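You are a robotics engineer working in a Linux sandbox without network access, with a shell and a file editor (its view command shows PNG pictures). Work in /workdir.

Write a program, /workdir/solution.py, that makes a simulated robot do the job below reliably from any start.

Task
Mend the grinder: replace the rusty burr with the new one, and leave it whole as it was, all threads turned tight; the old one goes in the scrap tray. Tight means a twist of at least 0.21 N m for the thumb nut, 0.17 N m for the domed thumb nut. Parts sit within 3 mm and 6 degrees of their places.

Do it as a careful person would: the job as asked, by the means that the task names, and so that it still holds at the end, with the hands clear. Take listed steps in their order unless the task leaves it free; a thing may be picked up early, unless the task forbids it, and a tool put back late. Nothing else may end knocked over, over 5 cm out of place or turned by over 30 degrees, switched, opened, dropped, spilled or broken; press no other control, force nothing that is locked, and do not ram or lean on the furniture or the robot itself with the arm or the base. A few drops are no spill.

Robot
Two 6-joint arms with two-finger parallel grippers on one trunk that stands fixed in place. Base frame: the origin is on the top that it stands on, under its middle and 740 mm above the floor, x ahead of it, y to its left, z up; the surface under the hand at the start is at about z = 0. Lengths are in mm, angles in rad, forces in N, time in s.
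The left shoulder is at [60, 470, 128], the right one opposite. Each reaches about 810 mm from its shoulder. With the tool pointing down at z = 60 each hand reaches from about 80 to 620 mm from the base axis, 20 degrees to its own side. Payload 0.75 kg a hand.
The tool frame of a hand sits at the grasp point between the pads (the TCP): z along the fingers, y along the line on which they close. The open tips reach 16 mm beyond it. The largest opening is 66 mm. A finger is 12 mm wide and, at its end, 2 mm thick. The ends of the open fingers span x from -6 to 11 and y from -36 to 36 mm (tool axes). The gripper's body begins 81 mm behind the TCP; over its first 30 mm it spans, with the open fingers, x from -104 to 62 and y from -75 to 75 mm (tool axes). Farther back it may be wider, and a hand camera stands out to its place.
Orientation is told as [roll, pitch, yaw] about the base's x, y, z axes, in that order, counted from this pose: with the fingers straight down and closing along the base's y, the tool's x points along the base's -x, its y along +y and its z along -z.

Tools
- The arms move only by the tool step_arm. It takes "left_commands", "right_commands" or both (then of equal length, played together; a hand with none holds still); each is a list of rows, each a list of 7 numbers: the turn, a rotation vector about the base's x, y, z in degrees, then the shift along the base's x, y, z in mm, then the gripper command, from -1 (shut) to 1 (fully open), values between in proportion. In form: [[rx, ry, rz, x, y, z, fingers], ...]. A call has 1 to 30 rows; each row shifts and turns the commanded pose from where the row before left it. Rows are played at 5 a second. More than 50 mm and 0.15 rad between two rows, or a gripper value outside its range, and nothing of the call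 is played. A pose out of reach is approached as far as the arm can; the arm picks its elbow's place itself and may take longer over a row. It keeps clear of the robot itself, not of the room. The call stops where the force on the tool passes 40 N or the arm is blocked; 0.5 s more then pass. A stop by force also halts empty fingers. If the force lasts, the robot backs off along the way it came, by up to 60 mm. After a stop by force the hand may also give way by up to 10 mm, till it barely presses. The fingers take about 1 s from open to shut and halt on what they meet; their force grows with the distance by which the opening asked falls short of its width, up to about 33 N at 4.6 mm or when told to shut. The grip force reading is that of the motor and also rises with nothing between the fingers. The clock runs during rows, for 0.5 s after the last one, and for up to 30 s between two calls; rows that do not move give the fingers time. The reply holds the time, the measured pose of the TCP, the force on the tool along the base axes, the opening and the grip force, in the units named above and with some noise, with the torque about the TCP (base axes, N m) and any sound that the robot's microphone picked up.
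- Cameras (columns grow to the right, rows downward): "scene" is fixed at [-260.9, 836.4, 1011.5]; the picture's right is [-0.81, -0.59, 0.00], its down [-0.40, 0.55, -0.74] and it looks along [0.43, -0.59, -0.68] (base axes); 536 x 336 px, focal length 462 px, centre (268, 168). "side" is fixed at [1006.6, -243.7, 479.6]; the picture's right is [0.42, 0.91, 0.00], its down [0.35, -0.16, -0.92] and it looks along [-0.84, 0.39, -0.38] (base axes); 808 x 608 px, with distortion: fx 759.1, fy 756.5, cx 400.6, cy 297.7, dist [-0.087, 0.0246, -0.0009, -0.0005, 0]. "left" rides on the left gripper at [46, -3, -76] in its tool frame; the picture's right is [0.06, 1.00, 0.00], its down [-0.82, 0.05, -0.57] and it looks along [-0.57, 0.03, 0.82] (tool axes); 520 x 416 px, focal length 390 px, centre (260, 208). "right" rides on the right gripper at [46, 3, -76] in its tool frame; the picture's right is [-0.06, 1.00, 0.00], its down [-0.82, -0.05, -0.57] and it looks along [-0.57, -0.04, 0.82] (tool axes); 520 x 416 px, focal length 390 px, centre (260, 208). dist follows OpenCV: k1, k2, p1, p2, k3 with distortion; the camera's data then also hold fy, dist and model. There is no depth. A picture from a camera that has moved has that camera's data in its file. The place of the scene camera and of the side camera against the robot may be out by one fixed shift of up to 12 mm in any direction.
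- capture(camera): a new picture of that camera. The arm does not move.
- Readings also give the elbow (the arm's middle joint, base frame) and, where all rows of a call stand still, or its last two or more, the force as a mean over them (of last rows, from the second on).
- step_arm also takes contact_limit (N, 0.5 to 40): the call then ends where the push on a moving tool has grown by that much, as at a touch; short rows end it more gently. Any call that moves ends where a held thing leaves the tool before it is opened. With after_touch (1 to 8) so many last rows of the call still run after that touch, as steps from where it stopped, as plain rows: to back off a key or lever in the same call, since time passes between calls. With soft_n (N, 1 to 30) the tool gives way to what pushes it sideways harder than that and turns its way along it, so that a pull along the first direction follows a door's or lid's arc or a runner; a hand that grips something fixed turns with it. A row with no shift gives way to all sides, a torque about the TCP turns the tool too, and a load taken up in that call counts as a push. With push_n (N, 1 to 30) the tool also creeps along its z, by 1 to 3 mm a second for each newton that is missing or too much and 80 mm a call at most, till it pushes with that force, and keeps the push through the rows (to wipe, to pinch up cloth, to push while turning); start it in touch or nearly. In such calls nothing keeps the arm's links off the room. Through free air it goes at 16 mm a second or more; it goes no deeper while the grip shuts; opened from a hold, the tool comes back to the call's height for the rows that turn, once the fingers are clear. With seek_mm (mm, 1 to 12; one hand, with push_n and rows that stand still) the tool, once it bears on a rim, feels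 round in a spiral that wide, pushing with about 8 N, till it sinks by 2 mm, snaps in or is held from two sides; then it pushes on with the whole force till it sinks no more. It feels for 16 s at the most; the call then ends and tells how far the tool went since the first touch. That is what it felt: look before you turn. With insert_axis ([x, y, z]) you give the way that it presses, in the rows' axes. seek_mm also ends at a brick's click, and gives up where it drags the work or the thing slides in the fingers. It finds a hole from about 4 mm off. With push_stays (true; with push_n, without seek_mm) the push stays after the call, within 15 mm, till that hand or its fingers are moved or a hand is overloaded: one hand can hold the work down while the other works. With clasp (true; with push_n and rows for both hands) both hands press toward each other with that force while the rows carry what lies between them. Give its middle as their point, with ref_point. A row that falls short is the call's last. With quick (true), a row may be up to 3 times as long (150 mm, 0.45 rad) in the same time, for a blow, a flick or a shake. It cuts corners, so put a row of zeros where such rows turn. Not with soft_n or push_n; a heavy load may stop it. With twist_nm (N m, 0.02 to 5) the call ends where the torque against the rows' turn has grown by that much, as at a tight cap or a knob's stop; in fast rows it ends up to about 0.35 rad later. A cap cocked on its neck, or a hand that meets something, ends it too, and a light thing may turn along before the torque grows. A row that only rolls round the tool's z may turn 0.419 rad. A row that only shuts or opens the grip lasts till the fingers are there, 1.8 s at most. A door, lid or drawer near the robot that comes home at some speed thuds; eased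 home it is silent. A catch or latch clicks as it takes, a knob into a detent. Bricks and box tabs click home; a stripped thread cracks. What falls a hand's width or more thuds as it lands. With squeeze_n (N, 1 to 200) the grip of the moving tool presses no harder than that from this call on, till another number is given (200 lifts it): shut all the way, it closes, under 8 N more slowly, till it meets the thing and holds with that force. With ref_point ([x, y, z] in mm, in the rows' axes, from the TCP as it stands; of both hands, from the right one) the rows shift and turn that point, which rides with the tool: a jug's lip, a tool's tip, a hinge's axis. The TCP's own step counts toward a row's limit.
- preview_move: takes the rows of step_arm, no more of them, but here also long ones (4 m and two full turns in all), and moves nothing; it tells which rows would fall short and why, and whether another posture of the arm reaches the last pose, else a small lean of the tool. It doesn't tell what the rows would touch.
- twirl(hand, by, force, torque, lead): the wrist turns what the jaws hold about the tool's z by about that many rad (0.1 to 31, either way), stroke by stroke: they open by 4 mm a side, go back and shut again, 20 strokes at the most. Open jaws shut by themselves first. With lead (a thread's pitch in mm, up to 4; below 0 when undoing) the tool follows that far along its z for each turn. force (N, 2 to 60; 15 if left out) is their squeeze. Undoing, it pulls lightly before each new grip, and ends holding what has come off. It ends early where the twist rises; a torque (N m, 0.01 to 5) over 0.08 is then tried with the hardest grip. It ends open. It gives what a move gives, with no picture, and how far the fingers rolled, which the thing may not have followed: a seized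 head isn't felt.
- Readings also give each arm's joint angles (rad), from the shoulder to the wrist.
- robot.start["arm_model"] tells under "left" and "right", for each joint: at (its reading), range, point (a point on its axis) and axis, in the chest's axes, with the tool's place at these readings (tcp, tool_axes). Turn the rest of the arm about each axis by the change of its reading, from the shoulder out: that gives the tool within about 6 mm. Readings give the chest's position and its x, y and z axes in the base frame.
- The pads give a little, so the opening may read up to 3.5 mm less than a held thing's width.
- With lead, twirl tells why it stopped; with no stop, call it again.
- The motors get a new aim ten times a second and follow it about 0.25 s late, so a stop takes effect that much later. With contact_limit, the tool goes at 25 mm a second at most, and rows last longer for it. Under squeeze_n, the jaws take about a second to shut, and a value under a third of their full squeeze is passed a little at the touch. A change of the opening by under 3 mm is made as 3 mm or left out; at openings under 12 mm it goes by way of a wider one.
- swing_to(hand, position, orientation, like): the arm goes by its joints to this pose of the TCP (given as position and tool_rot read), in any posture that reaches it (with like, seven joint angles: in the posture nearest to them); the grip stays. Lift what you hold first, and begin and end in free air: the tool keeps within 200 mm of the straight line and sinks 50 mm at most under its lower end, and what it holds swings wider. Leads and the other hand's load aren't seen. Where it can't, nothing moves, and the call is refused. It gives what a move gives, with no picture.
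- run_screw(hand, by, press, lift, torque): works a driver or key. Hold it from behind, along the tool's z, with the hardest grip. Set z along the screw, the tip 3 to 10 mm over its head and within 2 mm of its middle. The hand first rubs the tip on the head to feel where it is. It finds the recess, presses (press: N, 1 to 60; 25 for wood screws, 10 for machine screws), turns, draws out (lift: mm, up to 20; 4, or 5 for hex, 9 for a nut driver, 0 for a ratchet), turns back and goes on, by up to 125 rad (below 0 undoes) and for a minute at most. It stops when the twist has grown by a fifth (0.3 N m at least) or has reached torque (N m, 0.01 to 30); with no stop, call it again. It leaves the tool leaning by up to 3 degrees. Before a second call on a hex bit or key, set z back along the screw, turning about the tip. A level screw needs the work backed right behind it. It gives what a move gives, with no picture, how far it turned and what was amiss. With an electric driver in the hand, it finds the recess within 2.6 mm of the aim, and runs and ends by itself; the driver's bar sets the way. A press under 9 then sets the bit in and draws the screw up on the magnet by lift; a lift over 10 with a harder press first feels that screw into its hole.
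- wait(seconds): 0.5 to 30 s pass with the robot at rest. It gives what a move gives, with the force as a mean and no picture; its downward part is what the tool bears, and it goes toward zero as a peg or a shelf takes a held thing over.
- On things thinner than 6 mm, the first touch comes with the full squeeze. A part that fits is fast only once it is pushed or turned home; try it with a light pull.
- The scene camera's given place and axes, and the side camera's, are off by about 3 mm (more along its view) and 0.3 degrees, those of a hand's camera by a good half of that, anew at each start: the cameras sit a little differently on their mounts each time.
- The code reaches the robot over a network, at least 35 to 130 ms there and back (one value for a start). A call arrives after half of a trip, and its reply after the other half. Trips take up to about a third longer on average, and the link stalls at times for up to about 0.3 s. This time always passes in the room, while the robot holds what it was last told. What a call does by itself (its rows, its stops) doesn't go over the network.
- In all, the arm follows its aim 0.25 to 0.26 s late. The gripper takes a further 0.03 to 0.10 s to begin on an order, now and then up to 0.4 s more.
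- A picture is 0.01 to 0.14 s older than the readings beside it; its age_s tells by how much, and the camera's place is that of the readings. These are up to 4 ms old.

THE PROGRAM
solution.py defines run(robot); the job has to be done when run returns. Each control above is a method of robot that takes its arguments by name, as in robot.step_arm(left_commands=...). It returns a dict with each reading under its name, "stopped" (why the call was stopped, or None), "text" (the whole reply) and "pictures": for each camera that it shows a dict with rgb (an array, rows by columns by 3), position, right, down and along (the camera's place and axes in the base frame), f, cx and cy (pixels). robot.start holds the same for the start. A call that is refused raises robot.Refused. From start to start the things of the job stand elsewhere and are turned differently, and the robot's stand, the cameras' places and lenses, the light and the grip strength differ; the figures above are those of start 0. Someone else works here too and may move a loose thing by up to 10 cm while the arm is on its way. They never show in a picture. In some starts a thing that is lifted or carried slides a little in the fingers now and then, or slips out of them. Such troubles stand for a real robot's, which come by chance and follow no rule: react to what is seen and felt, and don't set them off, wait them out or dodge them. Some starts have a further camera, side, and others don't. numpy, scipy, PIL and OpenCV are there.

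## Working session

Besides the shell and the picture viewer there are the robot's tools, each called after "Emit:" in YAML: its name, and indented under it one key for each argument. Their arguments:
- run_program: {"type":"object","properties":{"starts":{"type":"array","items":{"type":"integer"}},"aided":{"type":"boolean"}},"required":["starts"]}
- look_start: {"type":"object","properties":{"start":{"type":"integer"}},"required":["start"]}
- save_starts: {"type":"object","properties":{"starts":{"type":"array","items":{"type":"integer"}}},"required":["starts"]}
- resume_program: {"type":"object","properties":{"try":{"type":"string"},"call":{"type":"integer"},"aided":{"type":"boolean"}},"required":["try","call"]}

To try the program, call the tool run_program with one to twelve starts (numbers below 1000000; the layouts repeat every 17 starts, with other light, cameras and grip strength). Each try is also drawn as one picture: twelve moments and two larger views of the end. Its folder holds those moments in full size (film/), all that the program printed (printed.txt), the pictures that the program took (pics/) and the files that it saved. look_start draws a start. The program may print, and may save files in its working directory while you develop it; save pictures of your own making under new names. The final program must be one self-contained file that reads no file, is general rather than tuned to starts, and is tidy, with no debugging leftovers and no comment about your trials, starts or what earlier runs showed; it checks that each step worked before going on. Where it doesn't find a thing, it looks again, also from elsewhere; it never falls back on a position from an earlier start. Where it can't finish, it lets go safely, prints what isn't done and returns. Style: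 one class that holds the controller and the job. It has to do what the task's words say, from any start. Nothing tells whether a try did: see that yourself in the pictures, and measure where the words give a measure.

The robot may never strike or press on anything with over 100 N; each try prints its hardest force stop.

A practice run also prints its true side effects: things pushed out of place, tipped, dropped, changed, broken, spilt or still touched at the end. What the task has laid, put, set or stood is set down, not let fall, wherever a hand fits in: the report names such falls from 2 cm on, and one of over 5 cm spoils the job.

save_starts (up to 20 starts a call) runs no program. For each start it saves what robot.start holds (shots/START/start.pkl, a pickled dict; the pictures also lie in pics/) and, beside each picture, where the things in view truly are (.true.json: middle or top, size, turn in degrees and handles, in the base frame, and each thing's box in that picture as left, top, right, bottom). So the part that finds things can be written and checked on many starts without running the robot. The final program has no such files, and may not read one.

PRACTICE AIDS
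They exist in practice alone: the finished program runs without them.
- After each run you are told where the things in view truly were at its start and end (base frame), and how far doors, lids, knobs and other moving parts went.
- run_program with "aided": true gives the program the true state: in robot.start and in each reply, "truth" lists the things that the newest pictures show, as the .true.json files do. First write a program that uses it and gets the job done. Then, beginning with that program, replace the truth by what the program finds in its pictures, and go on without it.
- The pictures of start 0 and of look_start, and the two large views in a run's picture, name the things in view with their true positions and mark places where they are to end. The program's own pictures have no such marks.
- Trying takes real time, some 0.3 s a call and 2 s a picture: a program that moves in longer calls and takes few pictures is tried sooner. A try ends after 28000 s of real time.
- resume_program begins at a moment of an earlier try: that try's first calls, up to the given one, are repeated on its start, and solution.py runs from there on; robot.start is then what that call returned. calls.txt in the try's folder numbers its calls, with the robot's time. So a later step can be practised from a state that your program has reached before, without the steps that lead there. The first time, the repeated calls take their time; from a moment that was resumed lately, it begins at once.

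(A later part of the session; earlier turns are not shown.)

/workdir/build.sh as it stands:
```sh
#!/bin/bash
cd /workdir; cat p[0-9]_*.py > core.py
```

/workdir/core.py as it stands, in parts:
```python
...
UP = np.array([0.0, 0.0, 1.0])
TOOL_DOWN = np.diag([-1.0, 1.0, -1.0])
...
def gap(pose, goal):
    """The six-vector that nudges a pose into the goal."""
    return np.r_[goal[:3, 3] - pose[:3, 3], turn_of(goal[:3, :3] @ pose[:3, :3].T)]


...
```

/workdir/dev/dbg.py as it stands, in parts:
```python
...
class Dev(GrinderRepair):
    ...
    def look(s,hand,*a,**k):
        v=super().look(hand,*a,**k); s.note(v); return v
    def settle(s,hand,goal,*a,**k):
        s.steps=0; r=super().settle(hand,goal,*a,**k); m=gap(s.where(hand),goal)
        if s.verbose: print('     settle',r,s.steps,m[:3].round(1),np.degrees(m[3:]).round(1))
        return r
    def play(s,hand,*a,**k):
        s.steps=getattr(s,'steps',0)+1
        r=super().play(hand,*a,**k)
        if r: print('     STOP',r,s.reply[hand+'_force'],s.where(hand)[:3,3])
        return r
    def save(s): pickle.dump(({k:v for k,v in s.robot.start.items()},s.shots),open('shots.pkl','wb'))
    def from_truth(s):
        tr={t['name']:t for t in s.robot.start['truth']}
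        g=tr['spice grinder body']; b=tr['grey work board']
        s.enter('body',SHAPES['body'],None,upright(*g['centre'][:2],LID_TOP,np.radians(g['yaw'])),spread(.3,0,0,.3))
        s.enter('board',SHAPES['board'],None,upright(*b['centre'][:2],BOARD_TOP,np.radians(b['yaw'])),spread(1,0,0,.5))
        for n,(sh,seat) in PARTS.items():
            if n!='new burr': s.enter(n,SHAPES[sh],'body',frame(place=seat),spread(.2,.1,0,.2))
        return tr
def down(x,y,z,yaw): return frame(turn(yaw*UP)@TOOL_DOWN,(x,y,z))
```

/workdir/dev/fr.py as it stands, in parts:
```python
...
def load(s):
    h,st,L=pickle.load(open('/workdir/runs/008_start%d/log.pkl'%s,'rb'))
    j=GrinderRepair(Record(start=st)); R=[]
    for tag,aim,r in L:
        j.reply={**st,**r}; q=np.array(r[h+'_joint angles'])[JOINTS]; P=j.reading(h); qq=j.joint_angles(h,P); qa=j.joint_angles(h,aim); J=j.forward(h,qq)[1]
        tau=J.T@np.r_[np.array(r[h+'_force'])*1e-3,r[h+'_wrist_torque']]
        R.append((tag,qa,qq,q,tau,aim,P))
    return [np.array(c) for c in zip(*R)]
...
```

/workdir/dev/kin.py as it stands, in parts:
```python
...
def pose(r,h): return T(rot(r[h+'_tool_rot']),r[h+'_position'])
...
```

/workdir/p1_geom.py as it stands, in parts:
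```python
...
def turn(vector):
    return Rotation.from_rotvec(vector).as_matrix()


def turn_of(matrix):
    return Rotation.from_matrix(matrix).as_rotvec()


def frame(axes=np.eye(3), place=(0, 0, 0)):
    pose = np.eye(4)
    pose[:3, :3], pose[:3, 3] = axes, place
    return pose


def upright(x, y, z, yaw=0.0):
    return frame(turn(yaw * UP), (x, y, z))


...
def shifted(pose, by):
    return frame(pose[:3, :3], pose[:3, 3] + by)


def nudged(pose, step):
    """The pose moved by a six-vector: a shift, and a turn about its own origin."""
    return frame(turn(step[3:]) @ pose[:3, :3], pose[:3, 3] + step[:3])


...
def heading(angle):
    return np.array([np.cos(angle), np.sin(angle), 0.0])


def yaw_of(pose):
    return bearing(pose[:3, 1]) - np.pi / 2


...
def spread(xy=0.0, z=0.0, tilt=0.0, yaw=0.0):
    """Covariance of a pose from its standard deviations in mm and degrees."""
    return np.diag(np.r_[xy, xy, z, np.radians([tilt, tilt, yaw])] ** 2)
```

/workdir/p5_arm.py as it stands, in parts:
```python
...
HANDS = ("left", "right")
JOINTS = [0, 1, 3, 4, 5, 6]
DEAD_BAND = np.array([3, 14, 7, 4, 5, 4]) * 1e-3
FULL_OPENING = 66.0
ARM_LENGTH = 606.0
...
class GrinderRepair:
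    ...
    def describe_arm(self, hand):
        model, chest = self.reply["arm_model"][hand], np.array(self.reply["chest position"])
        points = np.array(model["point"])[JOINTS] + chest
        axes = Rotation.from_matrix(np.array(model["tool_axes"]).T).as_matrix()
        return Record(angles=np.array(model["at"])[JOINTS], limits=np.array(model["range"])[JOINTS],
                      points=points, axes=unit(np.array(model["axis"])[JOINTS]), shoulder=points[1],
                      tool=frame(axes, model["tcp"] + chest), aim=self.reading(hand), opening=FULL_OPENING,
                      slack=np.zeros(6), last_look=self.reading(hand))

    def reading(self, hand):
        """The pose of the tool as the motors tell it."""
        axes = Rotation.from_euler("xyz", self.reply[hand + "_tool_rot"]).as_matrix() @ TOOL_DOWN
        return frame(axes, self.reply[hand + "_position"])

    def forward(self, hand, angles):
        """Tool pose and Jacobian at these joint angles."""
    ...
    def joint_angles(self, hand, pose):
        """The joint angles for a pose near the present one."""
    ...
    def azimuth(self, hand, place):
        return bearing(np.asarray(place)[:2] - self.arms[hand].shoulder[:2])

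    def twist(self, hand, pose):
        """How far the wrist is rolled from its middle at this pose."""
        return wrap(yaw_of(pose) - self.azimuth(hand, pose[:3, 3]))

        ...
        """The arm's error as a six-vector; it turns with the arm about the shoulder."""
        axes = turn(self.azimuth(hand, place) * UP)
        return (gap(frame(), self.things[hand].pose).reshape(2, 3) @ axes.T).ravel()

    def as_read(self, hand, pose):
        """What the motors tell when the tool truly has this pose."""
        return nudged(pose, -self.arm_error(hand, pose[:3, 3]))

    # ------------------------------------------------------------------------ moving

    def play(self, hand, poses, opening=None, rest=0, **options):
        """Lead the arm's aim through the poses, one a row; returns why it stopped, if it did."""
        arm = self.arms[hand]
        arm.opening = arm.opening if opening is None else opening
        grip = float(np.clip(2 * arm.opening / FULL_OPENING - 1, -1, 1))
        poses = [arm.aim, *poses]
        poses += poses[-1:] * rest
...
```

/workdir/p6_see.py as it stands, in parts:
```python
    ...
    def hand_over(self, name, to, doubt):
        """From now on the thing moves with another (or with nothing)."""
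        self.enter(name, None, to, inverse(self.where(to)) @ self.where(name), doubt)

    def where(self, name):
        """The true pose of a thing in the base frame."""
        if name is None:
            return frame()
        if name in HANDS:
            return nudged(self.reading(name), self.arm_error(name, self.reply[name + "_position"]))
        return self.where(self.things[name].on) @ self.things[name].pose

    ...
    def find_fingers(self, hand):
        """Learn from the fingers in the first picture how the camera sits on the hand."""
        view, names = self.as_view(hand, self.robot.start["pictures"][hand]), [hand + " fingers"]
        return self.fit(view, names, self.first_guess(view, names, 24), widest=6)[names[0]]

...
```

```bash
cd /workdir; python3 - <<'P'
import pickle,glob,numpy as np
print(max(np.abs([pickle.load(open(f,'rb'))[h+'_tool_rot'] for h in('left','right')]).max() for f in glob.glob('shots/*/start.pkl')))
s=open('p5_arm.py').read()
a=s.index('    # ------------------------------------------------------------------------ moving')
s=s[:a]+'''    def jacobian(self, hand):
        return self.forward(hand, np.array(self.reply[hand + "_joint angles"])[JOINTS])[1]

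    def dead_band(self, hand):
        """How far each joint's aim may lead before the joint follows; the shoulder's grows with its load."""
        reach = np.linalg.norm(self.reading(hand)[:2, 3] - self.arms[hand].shoulder[:2])
        return np.array([3, 5 + 0.031 * reach, 8, 3, 4.5, 4]) * 1e-3

    def eased(self, hand):
        """The aim that keeps the arm where it is, with no joint straining against its friction."""
        return nudged(self.arms[hand].aim, -self.jacobian(hand) @ self.arms[hand].slack)

    def height(self, hand):
        return self.where(hand)[2, 3]

    def width(self, hand):
        return self.reply[hand + "_grip_width"]

    # ------------------------------------------------------------------------ moving

    def play(self, hand, poses=(), opening=None, rest=0, **options):
        """Lead the arm's aim through the poses, one a row; returns why it stopped, if it did."""
        arm = self.arms[hand]
        arm.opening = arm.opening if opening is None else opening
        grip = float(np.clip(2 * arm.opening / FULL_OPENING - 1, -1, 1))
        poses = [arm.aim, *poses]
        poses += poses[-1:] * rest
        for first in range(0, len(poses) - 1, 30):
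            batch = poses[first:first + 31]
            steps = [gap(a, b) for a, b in zip(batch, batch[1:])]
            rows = [[*np.degrees(s[3:]).tolist(), *s[:3].tolist(), grip] for s in steps]
            before = self.reading(hand)
            self.reply = self.robot.step_arm(**{hand + "_commands": rows}, **options)
            if self.reply["stopped"]:
                arm.aim, arm.slack = self.reading(hand), SAG.copy()
                return self.reply["stopped"]
            angles = [self.joint_angles(hand, pose) for pose in (batch[-1], batch[0], self.reading(hand), before)]
            band = self.dead_band(hand)
            arm.aim, arm.slack = batch[-1], np.clip(arm.slack + np.dot((1, -1, -1, 1), angles), -band, band)
        return None

    def path(self, hand, start, goal, pace):
        """Poses along a straight line, turning the way that the wrist's range allows."""
        swing = sum(sign * (self.twist(hand, pose) + self.azimuth(hand, pose[:3, 3])) for sign, pose in ((1, goal), (-1, start)))
        rest = turn_of(turn(-swing * UP) @ goal[:3, :3] @ start[:3, :3].T)
        shift = goal[:3, 3] - start[:3, 3]
        count = int(max(np.linalg.norm(shift) / pace, (abs(swing) + np.linalg.norm(rest)) / 0.14)) + 1
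        return [frame(turn(s * swing * UP) @ turn(s * rest) @ start[:3, :3], start[:3, 3] + s * shift)
                for s in np.arange(1, count + 1) / count]

    def move(self, hand, *goals, pace=30, opening=None):
        """Pass through these true tool poses, to within some millimetres."""
        poses = [self.arms[hand].aim]
        for goal in goals:
            axes = turn(self.azimuth(hand, goal[:3, 3]) * UP)
            aim = nudged(self.as_read(hand, goal), (DROOP @ axes.T).ravel())
            poses += self.path(hand, poses[-1], aim, pace)
        return self.play(hand, poses[1:], opening)

    def glide(self, hand, goal, pace=5, **options):
        """Go straight to a true pose close by, first taking up the dead band of each joint that has to move."""
        arm = self.arms[hand]
        need = self.joint_angles(hand, self.as_read(hand, goal)) - self.joint_angles(hand, self.reading(hand))
        take_up = np.clip(need / 0.002, -1, 1) ** 2 * (np.sign(need) * self.dead_band(hand) - arm.slack)
        start = nudged(arm.aim, self.jacobian(hand) @ (0.85 * take_up))
        aim = nudged(start, gap(self.where(hand), goal))
        return self.play(hand, self.path(hand, start, aim, pace), rest=1, **options)

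    def settle(self, hand, goal, level=0.5, height=1.5, pace=8):
        """Bring the tool to a true pose close by; returns why it stopped, if it did."""
        for _ in range(6):
            miss = gap(self.where(hand), goal)
            if np.hypot(*miss[:2]) < level and abs(miss[2]) < height and np.linalg.norm(miss[3:]) < 0.01 + 0.01 * level:
                break
            stop = self.glide(hand, goal, pace)
            if stop:
                return stop
        return None

    def ease(self, hand, opening=None, **options):
        return self.play(hand, [self.eased(hand)], opening, **options)

    def roll(self, hand, by, opening=None, step=0.41, **options):
        """Open or shut the fingers, then roll about the tool's axis; a positive angle undoes a nut."""
        aim, count = self.arms[hand].aim, int(abs(by) / step) + 1
        return self.play(hand, [aim @ upright(0, 0, 0, -by * i / count) for i in range(count + 1)], opening, **options)
'''
s=s.replace('DEAD_BAND = np.array([3, 14, 7, 4, 5, 4]) * 1e-3\n','''SAG = np.array([0, 10, 12, 0, -3, 0]) * 1e-3
DROOP = np.array([(2, 0, 8), (0, -0.018, 0)])
''')
s=s.replace('''        return Record(angles=''','''        aim = frame(turn(yaw_of(self.reading(hand)) * UP) @ TOOL_DOWN, self.reading(hand)[:3, 3] + 6 * UP)
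        return Record(angles=''').replace("aim=self.reading(hand), opening","aim=aim, opening")
open('p5_arm.py','w').write(s)
s=open('dev/dbg.py').read()
s=s.replace("print('     settle',r,s.steps","print('     settle',r or '',s.steps")
s=s.replace('''        if r: print('     STOP',r,''','''        extra=[l for l in s.reply['text'].split('\\n') if l and not l.startswith(('left','right','chest','clock','stopped'))]
        if extra: print('     TEXT',extra)
        if r: print('     STOP',r[:90],''')
open('dev/dbg.py','w').write(s)
P
./build.sh; cat > solution.py <<'E'
import sys; sys.path.insert(0,'/workdir/dev')
from dbg import *
import time
def run(robot):
    j=Dev(robot); t0=time.time()
    try: go(j,robot)
    except AssertionError as e: print('FAILED',e)
    finally: j.save(); print('wall',time.time()-t0)
def brief(j,h):
    r=j.reply
    return 't=%.0f %s F %s Tz %.2f w %.1f'%(r['clock'],j.where(h)[:3,3].round(1),np.round(r[h+'_force'],0),r[h+'_wrist_torque'][2],r[h+'_grip_width'])
def truth(j,h,n):
    T=[t for t in j.robot.capture(camera=h).get('truth',[]) if t['name']==n]
    T.sort(key=lambda t:np.linalg.norm(t['centre'][:2]-j.where(h)[:2,3]))
    return [(t['centre'],t['yaw'],t['tilt']) for t in T[:1]]
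def unscrew(j,h,name,tn,c,z,y0,span,wide,n,crack):
    j.move(h,down(*c[:2],z+45,y0+span/2),opening=wide); j.look(h)
    j.move(h,down(*c[:2],z+22,y0)); j.settle(h,down(*c[:2],z+22,y0),1,3); j.look(h)
    j.settle(h,down(*c[:2],z,y0)); j.ease(h); print(' eased',brief(j,h))
    if crack:
        j.roll(h,span,wide)
        for k in range(2):
            j.roll(h,-0.1,0,squeeze_n=200); print(' crack',brief(j,h))
            for i in range(5): j.roll(h,-0.07); print(' crack',brief(j,h))
            j.roll(h,-1); print(' crack',brief(j,h),truth(j,h,tn)); j.roll(h,1.45,wide)
        j.roll(h,-span,wide)
    for i in range(n):
        j.roll(h,span,0,squeeze_n=200 if i==0 else 15); print(' turned',i,brief(j,h))
        if i==n-1: break
        j.roll(h,-span,wide)
        j.things[name].pose[2,3]+=span/6.28; z+=span/6.28
        m=gap(j.where(h),down(*c[:2],z,y0))
        if abs(m[2])>2.5 or np.hypot(*m[:2])>1.3: j.settle(h,down(*c[:2],z+.5,y0),.6,1.5); j.ease(h)
    print(truth(j,h,tn))
    j.play(h,[],rest=1,squeeze_n=7); j.hand_over(name,h,spread(.5,2,1,1))
    r=j.glide(h,shifted(j.where(h),22*UP),3); print(' lifted',brief(j,h))
    assert not r and j.width(h)>20,'not free'
    j.play(h,[],rest=1,squeeze_n=18); j.look(h); print(truth(j,h,tn))
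def park(j,h,name,tn,xy,yaw,wide,top):
    p=j.where(h); z=12+p[2,3]-j.where(name)[2,3]
    assert not j.move(h,down(*p[:2,3],top,yaw_of(p)),down(*xy,top,yaw),down(*xy,z+25,yaw),pace=35); j.look(h); print(truth(j,h,tn),'z',z)
    j.glide(h,down(*xy,z+7,yaw))
    for k in range(8):
        z0=j.height(h); j.glide(h,down(*xy,z0-3,yaw)); print('   down',brief(j,h))
        if j.reply[h+'_force'][2]>12 and z0-j.height(h)<1.5: break
    j.hand_over(name,None,spread(1,1,0,2)); j.things[name].pose=upright(*j.where(name)[:2,3],12,yaw_of(j.where(name)))
    j.ease(h); j.play(h,[],opening=wide,rest=1); print('   open',brief(j,h)); j.look(h); j.glide(h,down(*xy,z+45,yaw),10); j.look(h); print(tn,truth(j,h,tn))
    for dy,zz,dx in ((1.3,z+38,0),(-1.3,z+80,20)):
        j.move(h,down(xy[0]+dx,xy[1],zz,yaw+dy),opening=66); j.look(h)
    j.move(h,down(*xy,225,yaw))
def grab(j,h,name,tn,c,z,yaw,wide,up):
    j.move(h,down(*c[:2],225,yaw+.5),opening=66); j.look(h)
    j.move(h,down(*c[:2],200,yaw),opening=wide); j.settle(h,down(*c[:2],200,yaw),1,4); j.look(h)
    if z<170: j.settle(h,down(*c[:2],z+25,yaw),.8,3); j.look(h)
    j.settle(h,down(*c[:2],z,yaw)); j.ease(h); j.look(h); print(tn,truth(j,h,tn))
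    j.play(h,[],opening=0,rest=1,squeeze_n=15); print(' shut',brief(j,h)); j.hand_over(name,h,spread(.5,1,1,1))
    z0=z; k=0; P=j.where(h)
    while j.height(h)<z0+up:
        r=j.glide(h,frame(P[:3,:3],(*P[:2,3],j.height(h)+(4 if k<3 else 12))),4); print('   up',brief(j,h)); k+=1
        assert not r and k<20
        if k%3==0:
            v=j.look(h); print(truth(j,h,tn)); assert v.support['body'].count<10 or v.support['body'].share>0.4,'stuck'
def go(j,robot):
    tr=j.from_truth(); which={340:5,370:13,354:7,343:2,347:6,263:11}[int(tr['spice grinder body']['centre'][0])]
    for h in HANDS: j.find_fingers(h)
    j.move('right',down(300,-330,300,0))
    h='left'; B=j.where('body'); c=B[:3,3]; az=j.azimuth(h,c); by=yaw_of(B); b=j.where('board')[:3,3]
    if which==13:
        j.move(h,down(500,400,200,0)); print(j.robot.preview_move(left_commands=[[0,0,0,4,0,0,1]]*30)['text'][:600]); print(j.arms[h].aim[:3,3])
        print(j.move(h,down(650,400,200,0),down(500,400,200,0))); print(j.reply['text'][:200],j.reply.keys())
        return
    j.move(h,down(*(c[:2]-30*heading(az)[:2]),260,az)); j.look(h,50)
    j.move(h,down(*c[:2],230,az+0.8)); j.look(h)
    j.move(h,down(*c[:2],230,az-0.8)); j.look(h)
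    Y=b[1]+355; X=b[0]
    S={5:[(X-85,Y),(X+70,Y),(X-30,Y),(X+10,Y-60),(X+20,Y-115)],7:[(X-85,Y),(X+70,Y),(X-30,Y),(X-85,Y-70),(X+40,Y-80)],11:[(X-60,Y),(X+70,Y),(X,Y),(X+80,Y-70),(X+40,Y-140)],2:[(X-85,Y),(X+90,Y),(X-30,Y),(X-100,Y-70),(X+60,Y-75)]}[which]
    unscrew(j,h,'domed nut','domed thumb nut',c,185.5,az-2.75,5.5,34,7,which==11)
    park(j,h,'domed nut','domed thumb nut',S[0],-0.4,40,230)
    grab(j,h,'crank','grinder crank',c,173,by+np.pi/2,40,25)
    park(j,h,'crank','grinder crank',S[1],0,40,230)
    for n,xy in (('first nut',S[2]),('second nut',S[3])):
        p=j.where(n)[:3,3]; j.move(h,down(*p[:2],205,by)); j.look(h)
        unscrew(j,h,n,'thumb nut',p,138,by-np.pi/4,np.pi/2,37,25,which==11 and n=='first nut')
        park(j,h,n,'thumb nut',xy,-.4,40,205)
    grab(j,h,'hopper','grinder hopper',c,153,az,66,70)
    park(j,h,'hopper','grinder hopper',S[4],az-by,66,228)
    grab(j,h,'ring','grinding ring',c,115,az,66,90)
    park(j,h,'ring','grinding ring',(X+70,c[1]+125) if which==11 else (X-100,c[1]-40),-1.57,66,215)
    grab(j,h,'rusty burr','rusty burr',c,117,az,50,90)
    j.move(h,down(*(c[:2]-50*heading(az)[:2]),215,az)); j.look(h)
    j.move(h,down(*c[:2],215,az+1)); j.look(h)
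    park(j,h,'rusty burr','rusty burr',(X+70,c[1]+50) if which==11 else (X-100,c[1]-105),-1.57,50,215)
    for dx,dy,z,yw in ((0,0,225,az),(0,0,200,az+1),(0,0,195,az-1),(-50,30,190,az),(-30,60,170,by),(0,0,195,az+2.2)):
        j.move(h,down(c[0]+dx,c[1]+dy,220,yw),down(c[0]+dx,c[1]+dy,z,yw)); j.look(h)
E
```

```text
0.013
```

Emit:
run_program:
  starts: [5,7,2,11,13]
  aided: true

```text
start 5: the program ran to its end; ended at 650 s after 469 calls; force stops 0; side effects: sumac box is still touched; sumac burr worn is still touched; picture: runs/009_start5/film.png
truly, at the start (base frame, mm): spice grinder body middle [340.0, 92.0, 92.0], turned -95.0 degrees; new burr middle [167.0, 252.0, 19.0], turned -166.0 degrees; grinding ring middle [340.0, 92.0, 100.0], turned -95.0 degrees; grinder hopper middle [340.0, 92.0, 130.0], turned -95.0 degrees; grinder crank middle [305.0, 95.0, 172.0], turned -95.0 degrees; thumb nut middle [345.0, 156.0, 122.0], turned -95.0 degrees; thumb nut middle [335.0, 28.0, 122.0], turned -95.0 degrees; domed thumb nut middle [340.0, 92.0, 176.0], turned -93.0 degrees; rusty burr middle [340.0, 92.0, 103.0], turned -95.0 degrees; sumac scrap top [335.0, -220.0, 16.0], turned -90.0 degrees; grey work board middle [335.0, 30.0, 10.0], turned -90.0 degrees; scrap tray middle [335.0, -220.0, 22.0], turned -90.0 degrees; leaflet middle [605.0, 45.0, 133.0], turned -90.0 degrees
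truly, at the end (base frame, mm): spice grinder body middle [344.0, 88.0, 92.0], turned -93.0 degrees; new burr middle [167.0, 252.0, 19.0], turned -166.0 degrees; grinding ring middle [227.0, 47.0, 22.0], turned -133.0 degrees; grinder hopper middle [358.0, 267.0, 32.0], turned 0.0 degrees; grinder crank middle [371.0, 384.0, 30.0], turned -88.0 degrees; thumb nut middle [307.0, 384.0, 21.0], turned 0.0 degrees; thumb nut middle [348.0, 322.0, 21.0], turned 1.0 degrees; domed thumb nut middle [251.0, 384.0, 23.0], turned -177.0 degrees; rusty burr middle [343.0, 88.0, 103.0], turned -98.0 degrees; sumac scrap top [335.0, -220.0, 16.0], turned -90.0 degrees; grey work board middle [335.0, 30.0, 10.0], turned -90.0 degrees; leaflet middle [605.0, 45.0, 133.0], turned -90.0 degrees; scrap tray middle [335.0, -220.0, 22.0], turned -90.0 degrees
6 -0.7  2.2] [-3.3  0.4  2.2] body:172/0.87 board:61/1.00
[([339.0, 90.0, 112.0], -95.0, 0)]
   up t=601 [340.   90.8 140.3] F [-1.  0. -8.] Tz -0.02 w 52.5
   up t=602 [340.2  91.  155.8] F [-1.  0. -8.] Tz 0.01 w 52.5
   up t=604 [339.7  91.  170.8] F [-0.  0. -9.] Tz 0.00 w 52.5
  #57 t=604 l  tcp [339.4  90.7 170.6] err [-2.6 -1.1  2. ] [-3.3  0.5  1.8] body:123/0.84 board:142/1.00
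[([340.0, 90.0, 156.0], -96.0, 0)]
   up t=606 [339.9  91.4 185.9] F [-1.  1. -9.] Tz 0.01 w 52.5
   up t=607 [339.9  92.2 198.4] F [-6. 10. -8.] Tz -0.06 w 52.5
   up t=609 [339.6  92.2 213.8] F [ -9.  13. -10.] Tz 0.01 w 52.5
  #58 t=609 l  tcp [339.4  92.6 213.3] err [-3.  -1.   1.5] [-3.4  0.2  1. ] body:83/0.88 board:123/1.00
[([340.0, 92.0, 199.0], -96.0, 1)]
  #59 t=612 l  tcp [232.2  53.8  68.9] err [-3.5 -1.4 -1.8] [-3.4  0.4  2.4] body:28/1.00 board:94/1.00
[([233.0, 52.0, 57.0], -130.0, 1)] z 37.32506310635728
   down t=615 [227.5  48.9  50.6] F [-15.   8.  14.] Tz 0.19 w 52.5
   open t=617 [226.   47.4  50.6] F [-12.   3.   5.] Tz -0.14 w 64.5
  #60 t=617 l  tcp [226.   47.4  50.7] err [-3.5 -1.4 -1.7] [-3.4  0.5  2.6] body:24/0.00 board:107/1.00
  #61 t=619 l  tcp [235.8  50.7  69.4] err [-2.5 -1.9 -1.2] [-3.6  0.4  2.4] body:41/0.05 board:103/1.00
grinding ring [([227.0, 47.0, 22.0], -133.0, 0)]
  #62 t=622 l  tcp [233.4  57.1  74.3] err [-4.7  0.1  2.9] [-3.1  0.9  2.1] body:107/0.39 board:6/1.00
  #63 t=626 l  tcp [242.8  57.  105.1] err [-8.4 -6.3 -1.3] [-1.2 -0.2  1.4] body:34/0.57 board:75/0.93
  #64 t=632 l  tcp [334.1  95.2 230.4] err [-9.4 -7.2 -1.2] [-1.6 -0.9  0.6] body:170/0.59 board:93/1.00
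     settle  4 [-0.2  0.9  1.9] [ 0.2 -0.1 -0.2]
  #65 t=637 l  tcp [338.9  91.8 200.3] err [-10.7  -7.8   1. ] [-1.5 -1.1  1. ] body:189/0.46 board:155/1.00
     settle  2 [ 0.7 -0.1  1.8] [-0.  -0.   0.3]
  #66 t=641 l  tcp [341.3  92.6 141. ] err [-9.9 -5.9  1.8] [-1.7 -1.3  1.3] body:202/0.44 board:120/1.00
     settle  1 [ 0.3  0.1 -1.2] [-0.1  0.   0.1]
  #67 t=644 l  tcp [340.6  92.1 117.9] err [-8.8 -4.9  1.5] [-1.8 -1.1  1.5] body:200/0.43 board:52/0.89
rusty burr [([344.0, 89.0, 103.0], -93.0, 0)]
 shut t=646 [339.4  90.2 118.6] F [ 3. -7.  5.] Tz 0.07 w 30.0
   up t=648 [339.2  90.4 125.6] F [-3.  3. -5.] Tz -0.01 w 24.6
     STOP stopped in row 3 (left hand): the held thing left the tool; the commanded pose is now the  [0.0, -1.2, 2.6] [340.24  90.69 132.26]
   up t=650 [340.2  90.7 132.3] F [ 0. -1.  3.] Tz 0.02 w 15.6
FAILED 
wall 772.5561666488647

start 7: the program ran to its end; ended at 584 s after 425 calls; force stops 2, the hardest at 44 N; side effects: none; picture: runs/009_start7/film.png
truly, at the start (base frame, mm): spice grinder body middle [354.0, 105.0, 92.0], turned -80.0 degrees; new burr middle [213.0, 138.0, 25.0], turned -26.0 degrees; grinding ring middle [354.0, 105.0, 100.0], turned -80.0 degrees; grinder hopper middle [354.0, 105.0, 130.0], turned -80.0 degrees; grinder crank middle [320.0, 99.0, 172.0], turned -80.0 degrees; thumb nut middle [344.0, 168.0, 122.0], turned -80.0 degrees; thumb nut middle [365.0, 42.0, 122.0], turned -80.0 degrees; domed thumb nut middle [354.0, 105.0, 176.0], turned -80.0 degrees; rusty burr middle [354.0, 105.0, 103.0], turned -80.0 degrees; sumac scrap top [312.0, -249.0, 16.0], turned -90.0 degrees; grey work board middle [312.0, 1.0, 10.0], turned -90.0 degrees; scrap tray middle [312.0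, -249.0, 22.0], turned -90.0 degrees; leaflet middle [583.0, 32.0, 133.0], turned -90.0 degrees; red t-shirt middle [360.0, 508.0, 38.0], its own corners (two of the hem, then the upper outer ends) [[361.0, 434.0, 1.0], [347.0, 507.0, 1.0], [454.0, 561.0, 1.0], [276.0, 458.0, 1.0]], the middle of its top edge [370.0, 587.0, 7.0], 19% lying open
truly, at the end (base frame, mm): spice grinder body middle [354.0, 103.0, 92.0], turned -81.0 degrees; new burr middle [214.0, 138.0, 25.0], turned -26.0 degrees; grinding ring middle [354.0, 103.0, 100.0], turned -81.0 degrees; grinder hopper middle [354.0, 103.0, 130.0], turned -81.0 degrees; grinder crank middle [346.0, 354.0, 30.0], turned -91.0 degrees; thumb nut middle [283.0, 354.0, 21.0], turned -1.0 degrees; thumb nut middle [337.0, 112.0, 159.0], turned 34.0 degrees; domed thumb nut middle [226.0, 356.0, 23.0], turned -178.0 degrees; rusty burr middle [354.0, 103.0, 103.0], turned -81.0 degrees; sumac scrap top [313.0, -249.0, 16.0], turned -90.0 degrees; grey work board middle [313.0, 1.0, 10.0], turned -90.0 degrees; scrap tray middle [313.0, -249.0, 22.0], turned -90.0 degrees; leaflet middle [583.0, 32.0, 133.0], turned -90.0 degrees; red t-shirt middle [360.0, 508.0, 38.0], its own corners (two of the hem, then the upper outer ends) [[361.0, 434.0, 1.0], [347.0, 507.0, 1.0], [454.0, 561.0, 1.0], [276.0, 458.0, 1.0]], the middle of its top edge [370.0, 587.0, 7.0], 19% lying open
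the hardest at 44 N']
     settle  6 [-0.  -0.1  2.4] [-0.3  0.   0.3]
     TEXT ['stops so far: 2, the hardest at 44 N']
     TEXT ['stops so far: 2, the hardest at 44 N']
 turned 20 t=545 [363.1  41.8 141.5] F [  7. -12.   7.] Tz -0.04 w 25.3
     TEXT ['stops so far: 2, the hardest at 44 N']
     TEXT ['stops so far: 2, the hardest at 44 N']
     TEXT ['stops so far: 2, the hardest at 44 N']
     TEXT ['stops so far: 2, the hardest at 44 N']
     TEXT ['stops so far: 2, the hardest at 44 N']
     TEXT ['stops so far: 2, the hardest at 44 N']
     TEXT ['stops so far: 2, the hardest at 44 N']
     settle  6 [ 0.6  0.4 -2.4] [ 0.2 -0.2 -0.1]
     TEXT ['stops so far: 2, the hardest at 44 N']
     TEXT ['stops so far: 2, the hardest at 44 N']
 turned 21 t=556 [363.9  41.  147.9] F [ 8. -8.  5.] Tz -0.01 w 25.3
     TEXT ['stops so far: 2, the hardest at 44 N']
     TEXT ['stops so far: 2, the hardest at 44 N']
     TEXT ['stops so far: 2, the hardest at 44 N']
     TEXT ['stops so far: 2, the hardest at 44 N']
     TEXT ['stops so far: 2, the hardest at 44 N']
     settle  4 [ 0.4  0.1 -0.9] [-0.1  0.   0.2]
     TEXT ['stops so far: 2, the hardest at 44 N']
     TEXT ['stops so far: 2, the hardest at 44 N']
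 turned 22 t=565 [363.8  41.2 144.9] F [  8. -12.  10.] Tz -0.08 w 25.3
     TEXT ['stops so far: 2, the hardest at 44 N']
     TEXT ['stops so far: 2, the hardest at 44 N']
 turned 23 t=569 [363.7  41.3 148.5] F [  7. -11.  11.] Tz -0.02 w 25.3
     TEXT ['stops so far: 2, the hardest at 44 N']
     TEXT ['stops so far: 2, the hardest at 44 N']
     TEXT ['stops so far: 2, the hardest at 44 N']
     settle  2 [-0.   0.5 -0.2] [-0.   0.   0.1]
     TEXT ['stops so far: 2, the hardest at 44 N']
     TEXT ['stops so far: 2, the hardest at 44 N']
 turned 24 t=576 [364.3  40.9 145.8] F [  7. -12.   8.] Tz -0.03 w 25.3
[([365.0, 40.0, 128.0], 32.0, 0)]
     TEXT ['stops so far: 2, the hardest at 44 N']
     TEXT ['stops so far: 2, the hardest at 44 N']
 lifted t=580 [364.5  42.6 165.7] F [-10.  13.  -7.] Tz -0.03 w 25.7
     TEXT ['stops so far: 2, the hardest at 44 N']
  #35 t=581 l  tcp [364.5  43.3 168.7] err [-3.8  7.2  1.5] [1.7 2.4 1.5] body:40/0.66 board:23/0.57 hopper:117/0.79 second nut:66/0.94
[([366.0, 41.0, 152.0], 33.0, 0)]
     TEXT ['stops so far: 2, the hardest at 44 N']
     STOP stopped in row 8 (left hand): the held thing left the tool; the commanded pose is now the  [-1.1, 2.1, -1.7] [281.02 197.93 205.46]
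FAILED 
wall 698.3577213287354

start 2: the program ran to its end; ended at 689 s after 498 calls; force stops 2, the hardest at 45 N; side effects: none; picture: runs/009_start2/film.png
truly, at the start (base frame, mm): spice grinder body middle [343.0, 104.0, 92.0], turned -133.0 degrees; new burr middle [280.0, 281.0, 25.0], turned -171.0 degrees; grinding ring middle [343.0, 104.0, 100.0], turned -133.0 degrees; grinder hopper middle [343.0, 104.0, 130.0], turned -133.0 degrees; grinder crank middle [317.0, 128.0, 172.0], turned -133.0 degrees; thumb nut middle [387.0, 151.0, 122.0], turned -133.0 degrees; thumb nut middle [299.0, 57.0, 122.0], turned -133.0 degrees; domed thumb nut middle [343.0, 104.0, 176.0], turned -133.0 degrees; rusty burr middle [343.0, 104.0, 103.0], turned -133.0 degrees; sumac scrap top [313.0, -191.0, 16.0], turned -92.0 degrees; grey work board middle [321.0, 59.0, 10.0], turned -92.0 degrees; leaflet middle [605.0, 45.0, 133.0], turned -90.0 degrees; scrap tray middle [313.0, -191.0, 22.0], turned -92.0 degrees
truly, at the end (base frame, mm): spice grinder body middle [372.0, 132.0, 92.0], turned -140.0 degrees; new burr middle [280.0, 281.0, 25.0], turned -171.0 degrees; grinding ring middle [210.0, 50.0, 22.0], turned -172.0 degrees; grinder hopper middle [382.0, 340.0, 32.0], turned 0.0 degrees; grinder crank middle [377.0, 414.0, 30.0], turned -91.0 degrees; thumb nut middle [291.0, 413.0, 21.0], turned -1.0 degrees; thumb nut middle [220.0, 345.0, 21.0], turned -1.0 degrees; domed thumb nut middle [237.0, 414.0, 23.0], turned 132.0 degrees; rusty burr middle [372.0, 131.0, 103.0], turned -140.0 degrees; sumac scrap top [313.0, -191.0, 16.0], turned -92.0 degrees; grey work board middle [321.0, 59.0, 10.0], turned -92.0 degrees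; leaflet middle [605.0, 45.0, 133.0], turned -90.0 degrees; scrap tray middle [313.0, -191.0, 22.0], turned -92.0 degrees
. ] err [-2.8  3.9  3.5] [ 1.   1.2 -0.8] body:32/0.03 board:122/1.00
     TEXT ['stops so far: 1, the hardest at 45 N']
  #61 t=658 l  tcp [231.7  80.7  65.4] err [-2.9  4.2  3.1] [ 0.9  1.2 -0.8] body:93/0.01 board:79/1.00
grinding ring [([209.0, 50.0, 22.0], -172.0, 0)]
     TEXT ['stops so far: 1, the hardest at 45 N']
  #62 t=661 l  tcp [222.5  66.   69.3] err [-3.3  4.3  3.2] [ 0.9  1.1 -0.8] body:103/0.01
     TEXT ['stops so far: 1, the hardest at 45 N']
  #63 t=666 l  tcp [241.7  63.3 104.8] err [-2.6  3.9  2.9] [ 1.1  0.9 -0.9] body:62/0.02 board:68/0.90
     TEXT ['stops so far: 1, the hardest at 45 N']
     TEXT ['stops so far: 1, the hardest at 45 N']
  #64 t=671 l  tcp [343.6 100.3 228.9] err [-2.3  3.5  1.5] [ 0.4  1.  -0.5] body:166/0.07 board:86/0.81
     TEXT ['stops so far: 1, the hardest at 45 N']
     TEXT ['stops so far: 1, the hardest at 45 N']
     settle  1 [0.1 0.6 3.1] [-0.1 -0.3  0.3]
  #65 t=673 l  tcp [343.3 102.6 196.8] err [-1.3  3.3  1.4] [ 0.5  1.3 -0.4] body:156/0.07 board:151/0.88
     TEXT ['stops so far: 1, the hardest at 45 N']
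     TEXT ['stops so far: 1, the hardest at 45 N']
     TEXT ['stops so far: 1, the hardest at 45 N']
     TEXT ['stops so far: 1, the hardest at 45 N']
     TEXT ['stops so far: 1, the hardest at 45 N']
     TEXT ['stops so far: 1, the hardest at 45 N']
     settle  6 [ 4.6  3.5 -1.1] [ 0.3 -0.3  0.4]
  #66 t=681 l  tcp [338.7 100.2 142.9] err [-0.9  3.4  1.2] [ 0.4  1.4 -0.5] body:150/0.08 board:102/1.00
     TEXT ['stops so far: 2, the hardest at 45 N']
     STOP stopped in row 4 (left hand): the force on the tool passed its limit at 40 N (the readings [-3.7, 5.1, -3.7] [337.63 102.48 130.7 ]
     settle stopped in row 4 (left hand): the force on the tool passed its limit at 40 N (the readings are from after the stop); the commanded pose is now the measured one 1 [  5.4   1.5 -13.7] [-0.4 -1.1 -0.5]
     TEXT ['stops so far: 2, the hardest at 45 N']
  #67 t=684 l  tcp [337.2  99.6 135.1] err [-1.3  3.4  1.1] [ 0.4  1.4 -0.5] body:157/0.06 board:94/0.98
rusty burr [([372.0, 131.0, 103.0], -140.0, 0)]
     TEXT ['stops so far: 2, the hardest at 45 N']
 shut t=688 [325.3  88.  137.2] F [-7. -5.  0.] Tz 0.07 w 5.4
     TEXT ['stops so far: 2, the hardest at 45 N']
     STOP stopped in row 3 (left hand): the held thing left the tool; the commanded pose is now the  [4.9, -5.3, 2.9] [341.32  94.79 149.16]
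   up t=689 [341.3  94.8 149.2] F [ 5. -5.  3.] Tz -0.02 w 0.0
FAILED 
wall 874.3480503559113

start 11: the program crashed; ended at 109 s after 72 calls; force stops 2, the hardest at 40 N; side effects: sumac crown is still touched; picture: runs/009_start11/film.png
truly, at the start (base frame, mm): spice grinder body middle [263.0, 46.0, 92.0], turned -94.0 degrees; new burr middle [182.0, 284.0, 25.0], turned -96.0 degrees; grinding ring middle [263.0, 46.0, 100.0], turned -94.0 degrees; grinder hopper middle [263.0, 46.0, 130.0], turned -94.0 degrees; grinder crank middle [228.0, 48.0, 172.0], turned -94.0 degrees; thumb nut middle [267.0, 110.0, 122.0], turned -94.0 degrees; thumb nut middle [259.0, -18.0, 122.0], turned -94.0 degrees; domed thumb nut middle [263.0, 46.0, 176.0], turned -93.0 degrees; rusty burr middle [263.0, 46.0, 103.0], turned -94.0 degrees; sumac scrap top [335.0, -170.0, 16.0], turned -90.0 degrees; scrap tray middle [335.0, -170.0, 22.0], turned -90.0 degrees; grey work board middle [335.0, 80.0, 10.0], turned -90.0 degrees; leaflet middle [605.0, 95.0, 133.0], turned -90.0 degrees
truly, at the end (base frame, mm): spice grinder body middle [268.0, 66.0, 104.0], turned -77.0 degrees; new burr middle [182.0, 285.0, 25.0], turned -96.0 degrees; grinding ring middle [266.0, 66.0, 112.0], turned -77.0 degrees; grinder hopper middle [259.0, 64.0, 141.0], turned -77.0 degrees; grinder crank middle [215.0, 60.0, 173.0], turned -86.0 degrees; thumb nut middle [246.0, 127.0, 134.0], turned -77.0 degrees; thumb nut middle [275.0, 2.0, 134.0], turned -77.0 degrees; domed thumb nut middle [248.0, 62.0, 186.0], turned -93.0 degrees; rusty burr middle [265.0, 66.0, 115.0], turned -77.0 degrees; sumac scrap top [335.0, -170.0, 16.0], turned -90.0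 degrees; grey work board middle [335.0, 80.0, 10.0], turned -90.0 degrees; scrap tray middle [335.0, -170.0, 22.0], turned -90.0 degrees; leaflet middle [605.0, 95.0, 133.0], turned -90.0 degrees
, the hardest at 40 N']
     TEXT ['stops so far: 2, the hardest at 40 N']
     TEXT ['stops so far: 2, the hardest at 40 N']
     TEXT ['stops so far: 2, the hardest at 40 N']
     TEXT ['stops so far: 2, the hardest at 40 N']
     TEXT ['stops so far: 2, the hardest at 40 N']
     settle  6 [ 3.9  3.3 -4.5] [ 0.9 -0.   0.5]
     TEXT ['stops so far: 2, the hardest at 40 N']
     TEXT ['stops so far: 2, the hardest at 40 N']
 turned 3 t=101 [298.8  64.2 185.4] F [ 21. -21.  20.] Tz -0.04 w 0.0
     TEXT ['stops so far: 2, the hardest at 40 N']
     TEXT ['stops so far: 2, the hardest at 40 N']
     TEXT ['stops so far: 2, the hardest at 40 N']
     TEXT ['stops so far: 2, the hardest at 40 N']
     TEXT ['stops so far: 2, the hardest at 40 N']
     TEXT ['stops so far: 2, the hardest at 40 N']
     TEXT ['stops so far: 2, the hardest at 40 N']
     settle  6 [-21.7 -20.3  -8.2] [-0.9  2.5 26.9]
     TEXT ['stops so far: 2, the hardest at 40 N']
wall 160.22171187400818
Traceback (most recent call last):
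  File "solution.py", line 6, in run
    try: go(j,robot)
         ~~^^^^^^^^^
  File "solution.py", line 77, in go
    unscrew(j,h,'domed nut','domed thumb nut',c,185.5,az-2.75,5.5,34,7,which==11)
    ~~~~~~~^^^^^^^^^^^^^^^^^^^^^^^^^^^^^^^^^^^^^^^^^^^^^^^^^^^^^^^^^^^^^^^^^^^^^^
  File "solution.py", line 28, in unscrew
    j.roll(h,span,0,squeeze_n=200 if i==0 else 15); print(' turned',i,brief(j,h))
    ~~~~~~^^^^^^^^^^^^^^^^^^^^^^^^^^^^^^^^^^^^^^^^
  File "/workdir/core.py", line 474, in roll
    return self.play(hand, [aim @ upright(0, 0, 0, -by * i / count) for i in range(count + 1)], opening, **options)
           ~~~~~~~~~^^^^^^^^^^^^^^^^^^^^^^^^^^^^^^^^^^^^^^^^^^^^^^^^^^^^^^^^^^^^^^^^^^^^^^^^^^^^^^^^^^^^^^^^^^^^^^^
  File "/workdir/dev/dbg.py", line 37, in play
    r=super().play(hand,*a,**k)
  File "/workdir/core.py", line 421, in play
    self.reply = self.robot.step_arm(**{hand + "_commands": rows}, **options)
                 ~~~~~~~~~~~~~~~~~~~^^^^^^^^^^^^^^^^^^^^^^^^^^^^^^^^^^^^^^^^^
Refused: row 2 steps farther than a row can; nothing moved

start 13: the program ran to its end; ended at 6 s after 4 calls; force stops 0; side effects: none; picture: runs/009_start13/film.png
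truly, at the start (base frame, mm): spice grinder body middle [370.0, 167.0, 92.0], turned -99.0 degrees; new burr middle [218.0, 253.0, 25.0], turned 37.0 degrees; grinding ring middle [370.0, 167.0, 100.0], turned -99.0 degrees; grinder hopper middle [370.0, 167.0, 130.0], turned -99.0 degrees; grinder crank middle [335.0, 172.0, 172.0], turned -99.0 degrees; thumb nut middle [380.0, 230.0, 122.0], turned -99.0 degrees; thumb nut middle [360.0, 103.0, 122.0], turned -99.0 degrees; domed thumb nut middle [370.0, 167.0, 176.0], turned -99.0 degrees; rusty burr middle [370.0, 167.0, 103.0], turned -99.0 degrees; sumac scrap top [315.0, -250.0, 16.0], turned -92.0 degrees; grey work board middle [323.0, 0.0, 10.0], turned -92.0 degrees; scrap tray middle [315.0, -250.0, 22.0], turned -92.0 degrees; leaflet middle [605.0, 95.0, 133.0], turned -90.0 degrees
truly, at the end (base frame, mm): spice grinder body middle [370.0, 167.0, 92.0], turned -99.0 degrees; new burr middle [218.0, 253.0, 25.0], turned 37.0 degrees; grinding ring middle [370.0, 167.0, 100.0], turned -99.0 degrees; grinder hopper middle [370.0, 167.0, 130.0], turned -99.0 degrees; grinder crank middle [335.0, 172.0, 172.0], turned -99.0 degrees; thumb nut middle [380.0, 230.0, 122.0], turned -99.0 degrees; thumb nut middle [360.0, 103.0, 122.0], turned -99.0 degrees; domed thumb nut middle [370.0, 167.0, 176.0], turned -99.0 degrees; rusty burr middle [370.0, 167.0, 103.0], turned -99.0 degrees; sumac scrap top [315.0, -250.0, 16.0], turned -92.0 degrees; scrap tray middle [315.0, -250.0, 22.0], turned -92.0 degrees; leaflet middle [605.0, 95.0, 133.0], turned -90.0 degrees; red t-shirt middle [360.0, 608.0, 38.0], its own corners (two of the hem, then the upper outer ends) [[361.0, 534.0, 1.0], [347.0,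 607.0, 1.0], [454.0, 661.0, 1.0], [276.0, 558.0, 1.0]], the middle of its top edge [370.0, 687.0, 7.0], 19% lying open; grey work board middle [323.0, 0.0, 10.0], turned -92.0 degrees
left hand would fall short: row 25, 26, 27, 29, 30 (row 25: the arm is stretched; short by 3.0 mm and 0.0 rad; no clear posture reaches the last pose from here; it does with the tool turned by [0.0, -0.524, 0.0] rad about the base axes)
[501.98 399.69 208.  ]
None
clock: 6.2
left_position: [597.5, 399.3, 202.8]
left_tool_rot: [-0.005, -0.012, 0.0]
left_force: [-10.4, 0.9, -3.0]
left_wrist_torque: [-0.11, -0.27, 0.0]
left_grip_width: 66.0
left_gripper_force: 0.0 dict_keys(['stopped', 'text', 'clock', 'left_position', 'left_tool_rot', 'left_force', 'left_wrist_torque', 'left_grip_width', 'left_gripper_force', 'left_joint angles', 'left_elbow', 'left hand out of reach, approached as far as the arm can', 'right_position', 'right_tool_rot', 'right_force', 'right_wrist_torque', 'right_grip_width', 'right_gripper_force', 'right_joint angles', 'right_elbow', "left joints allow a turn about the tool's z of", 'chest position', 'chest axes', 'truth', 'pictures'])
wall 4.5221171379089355
```

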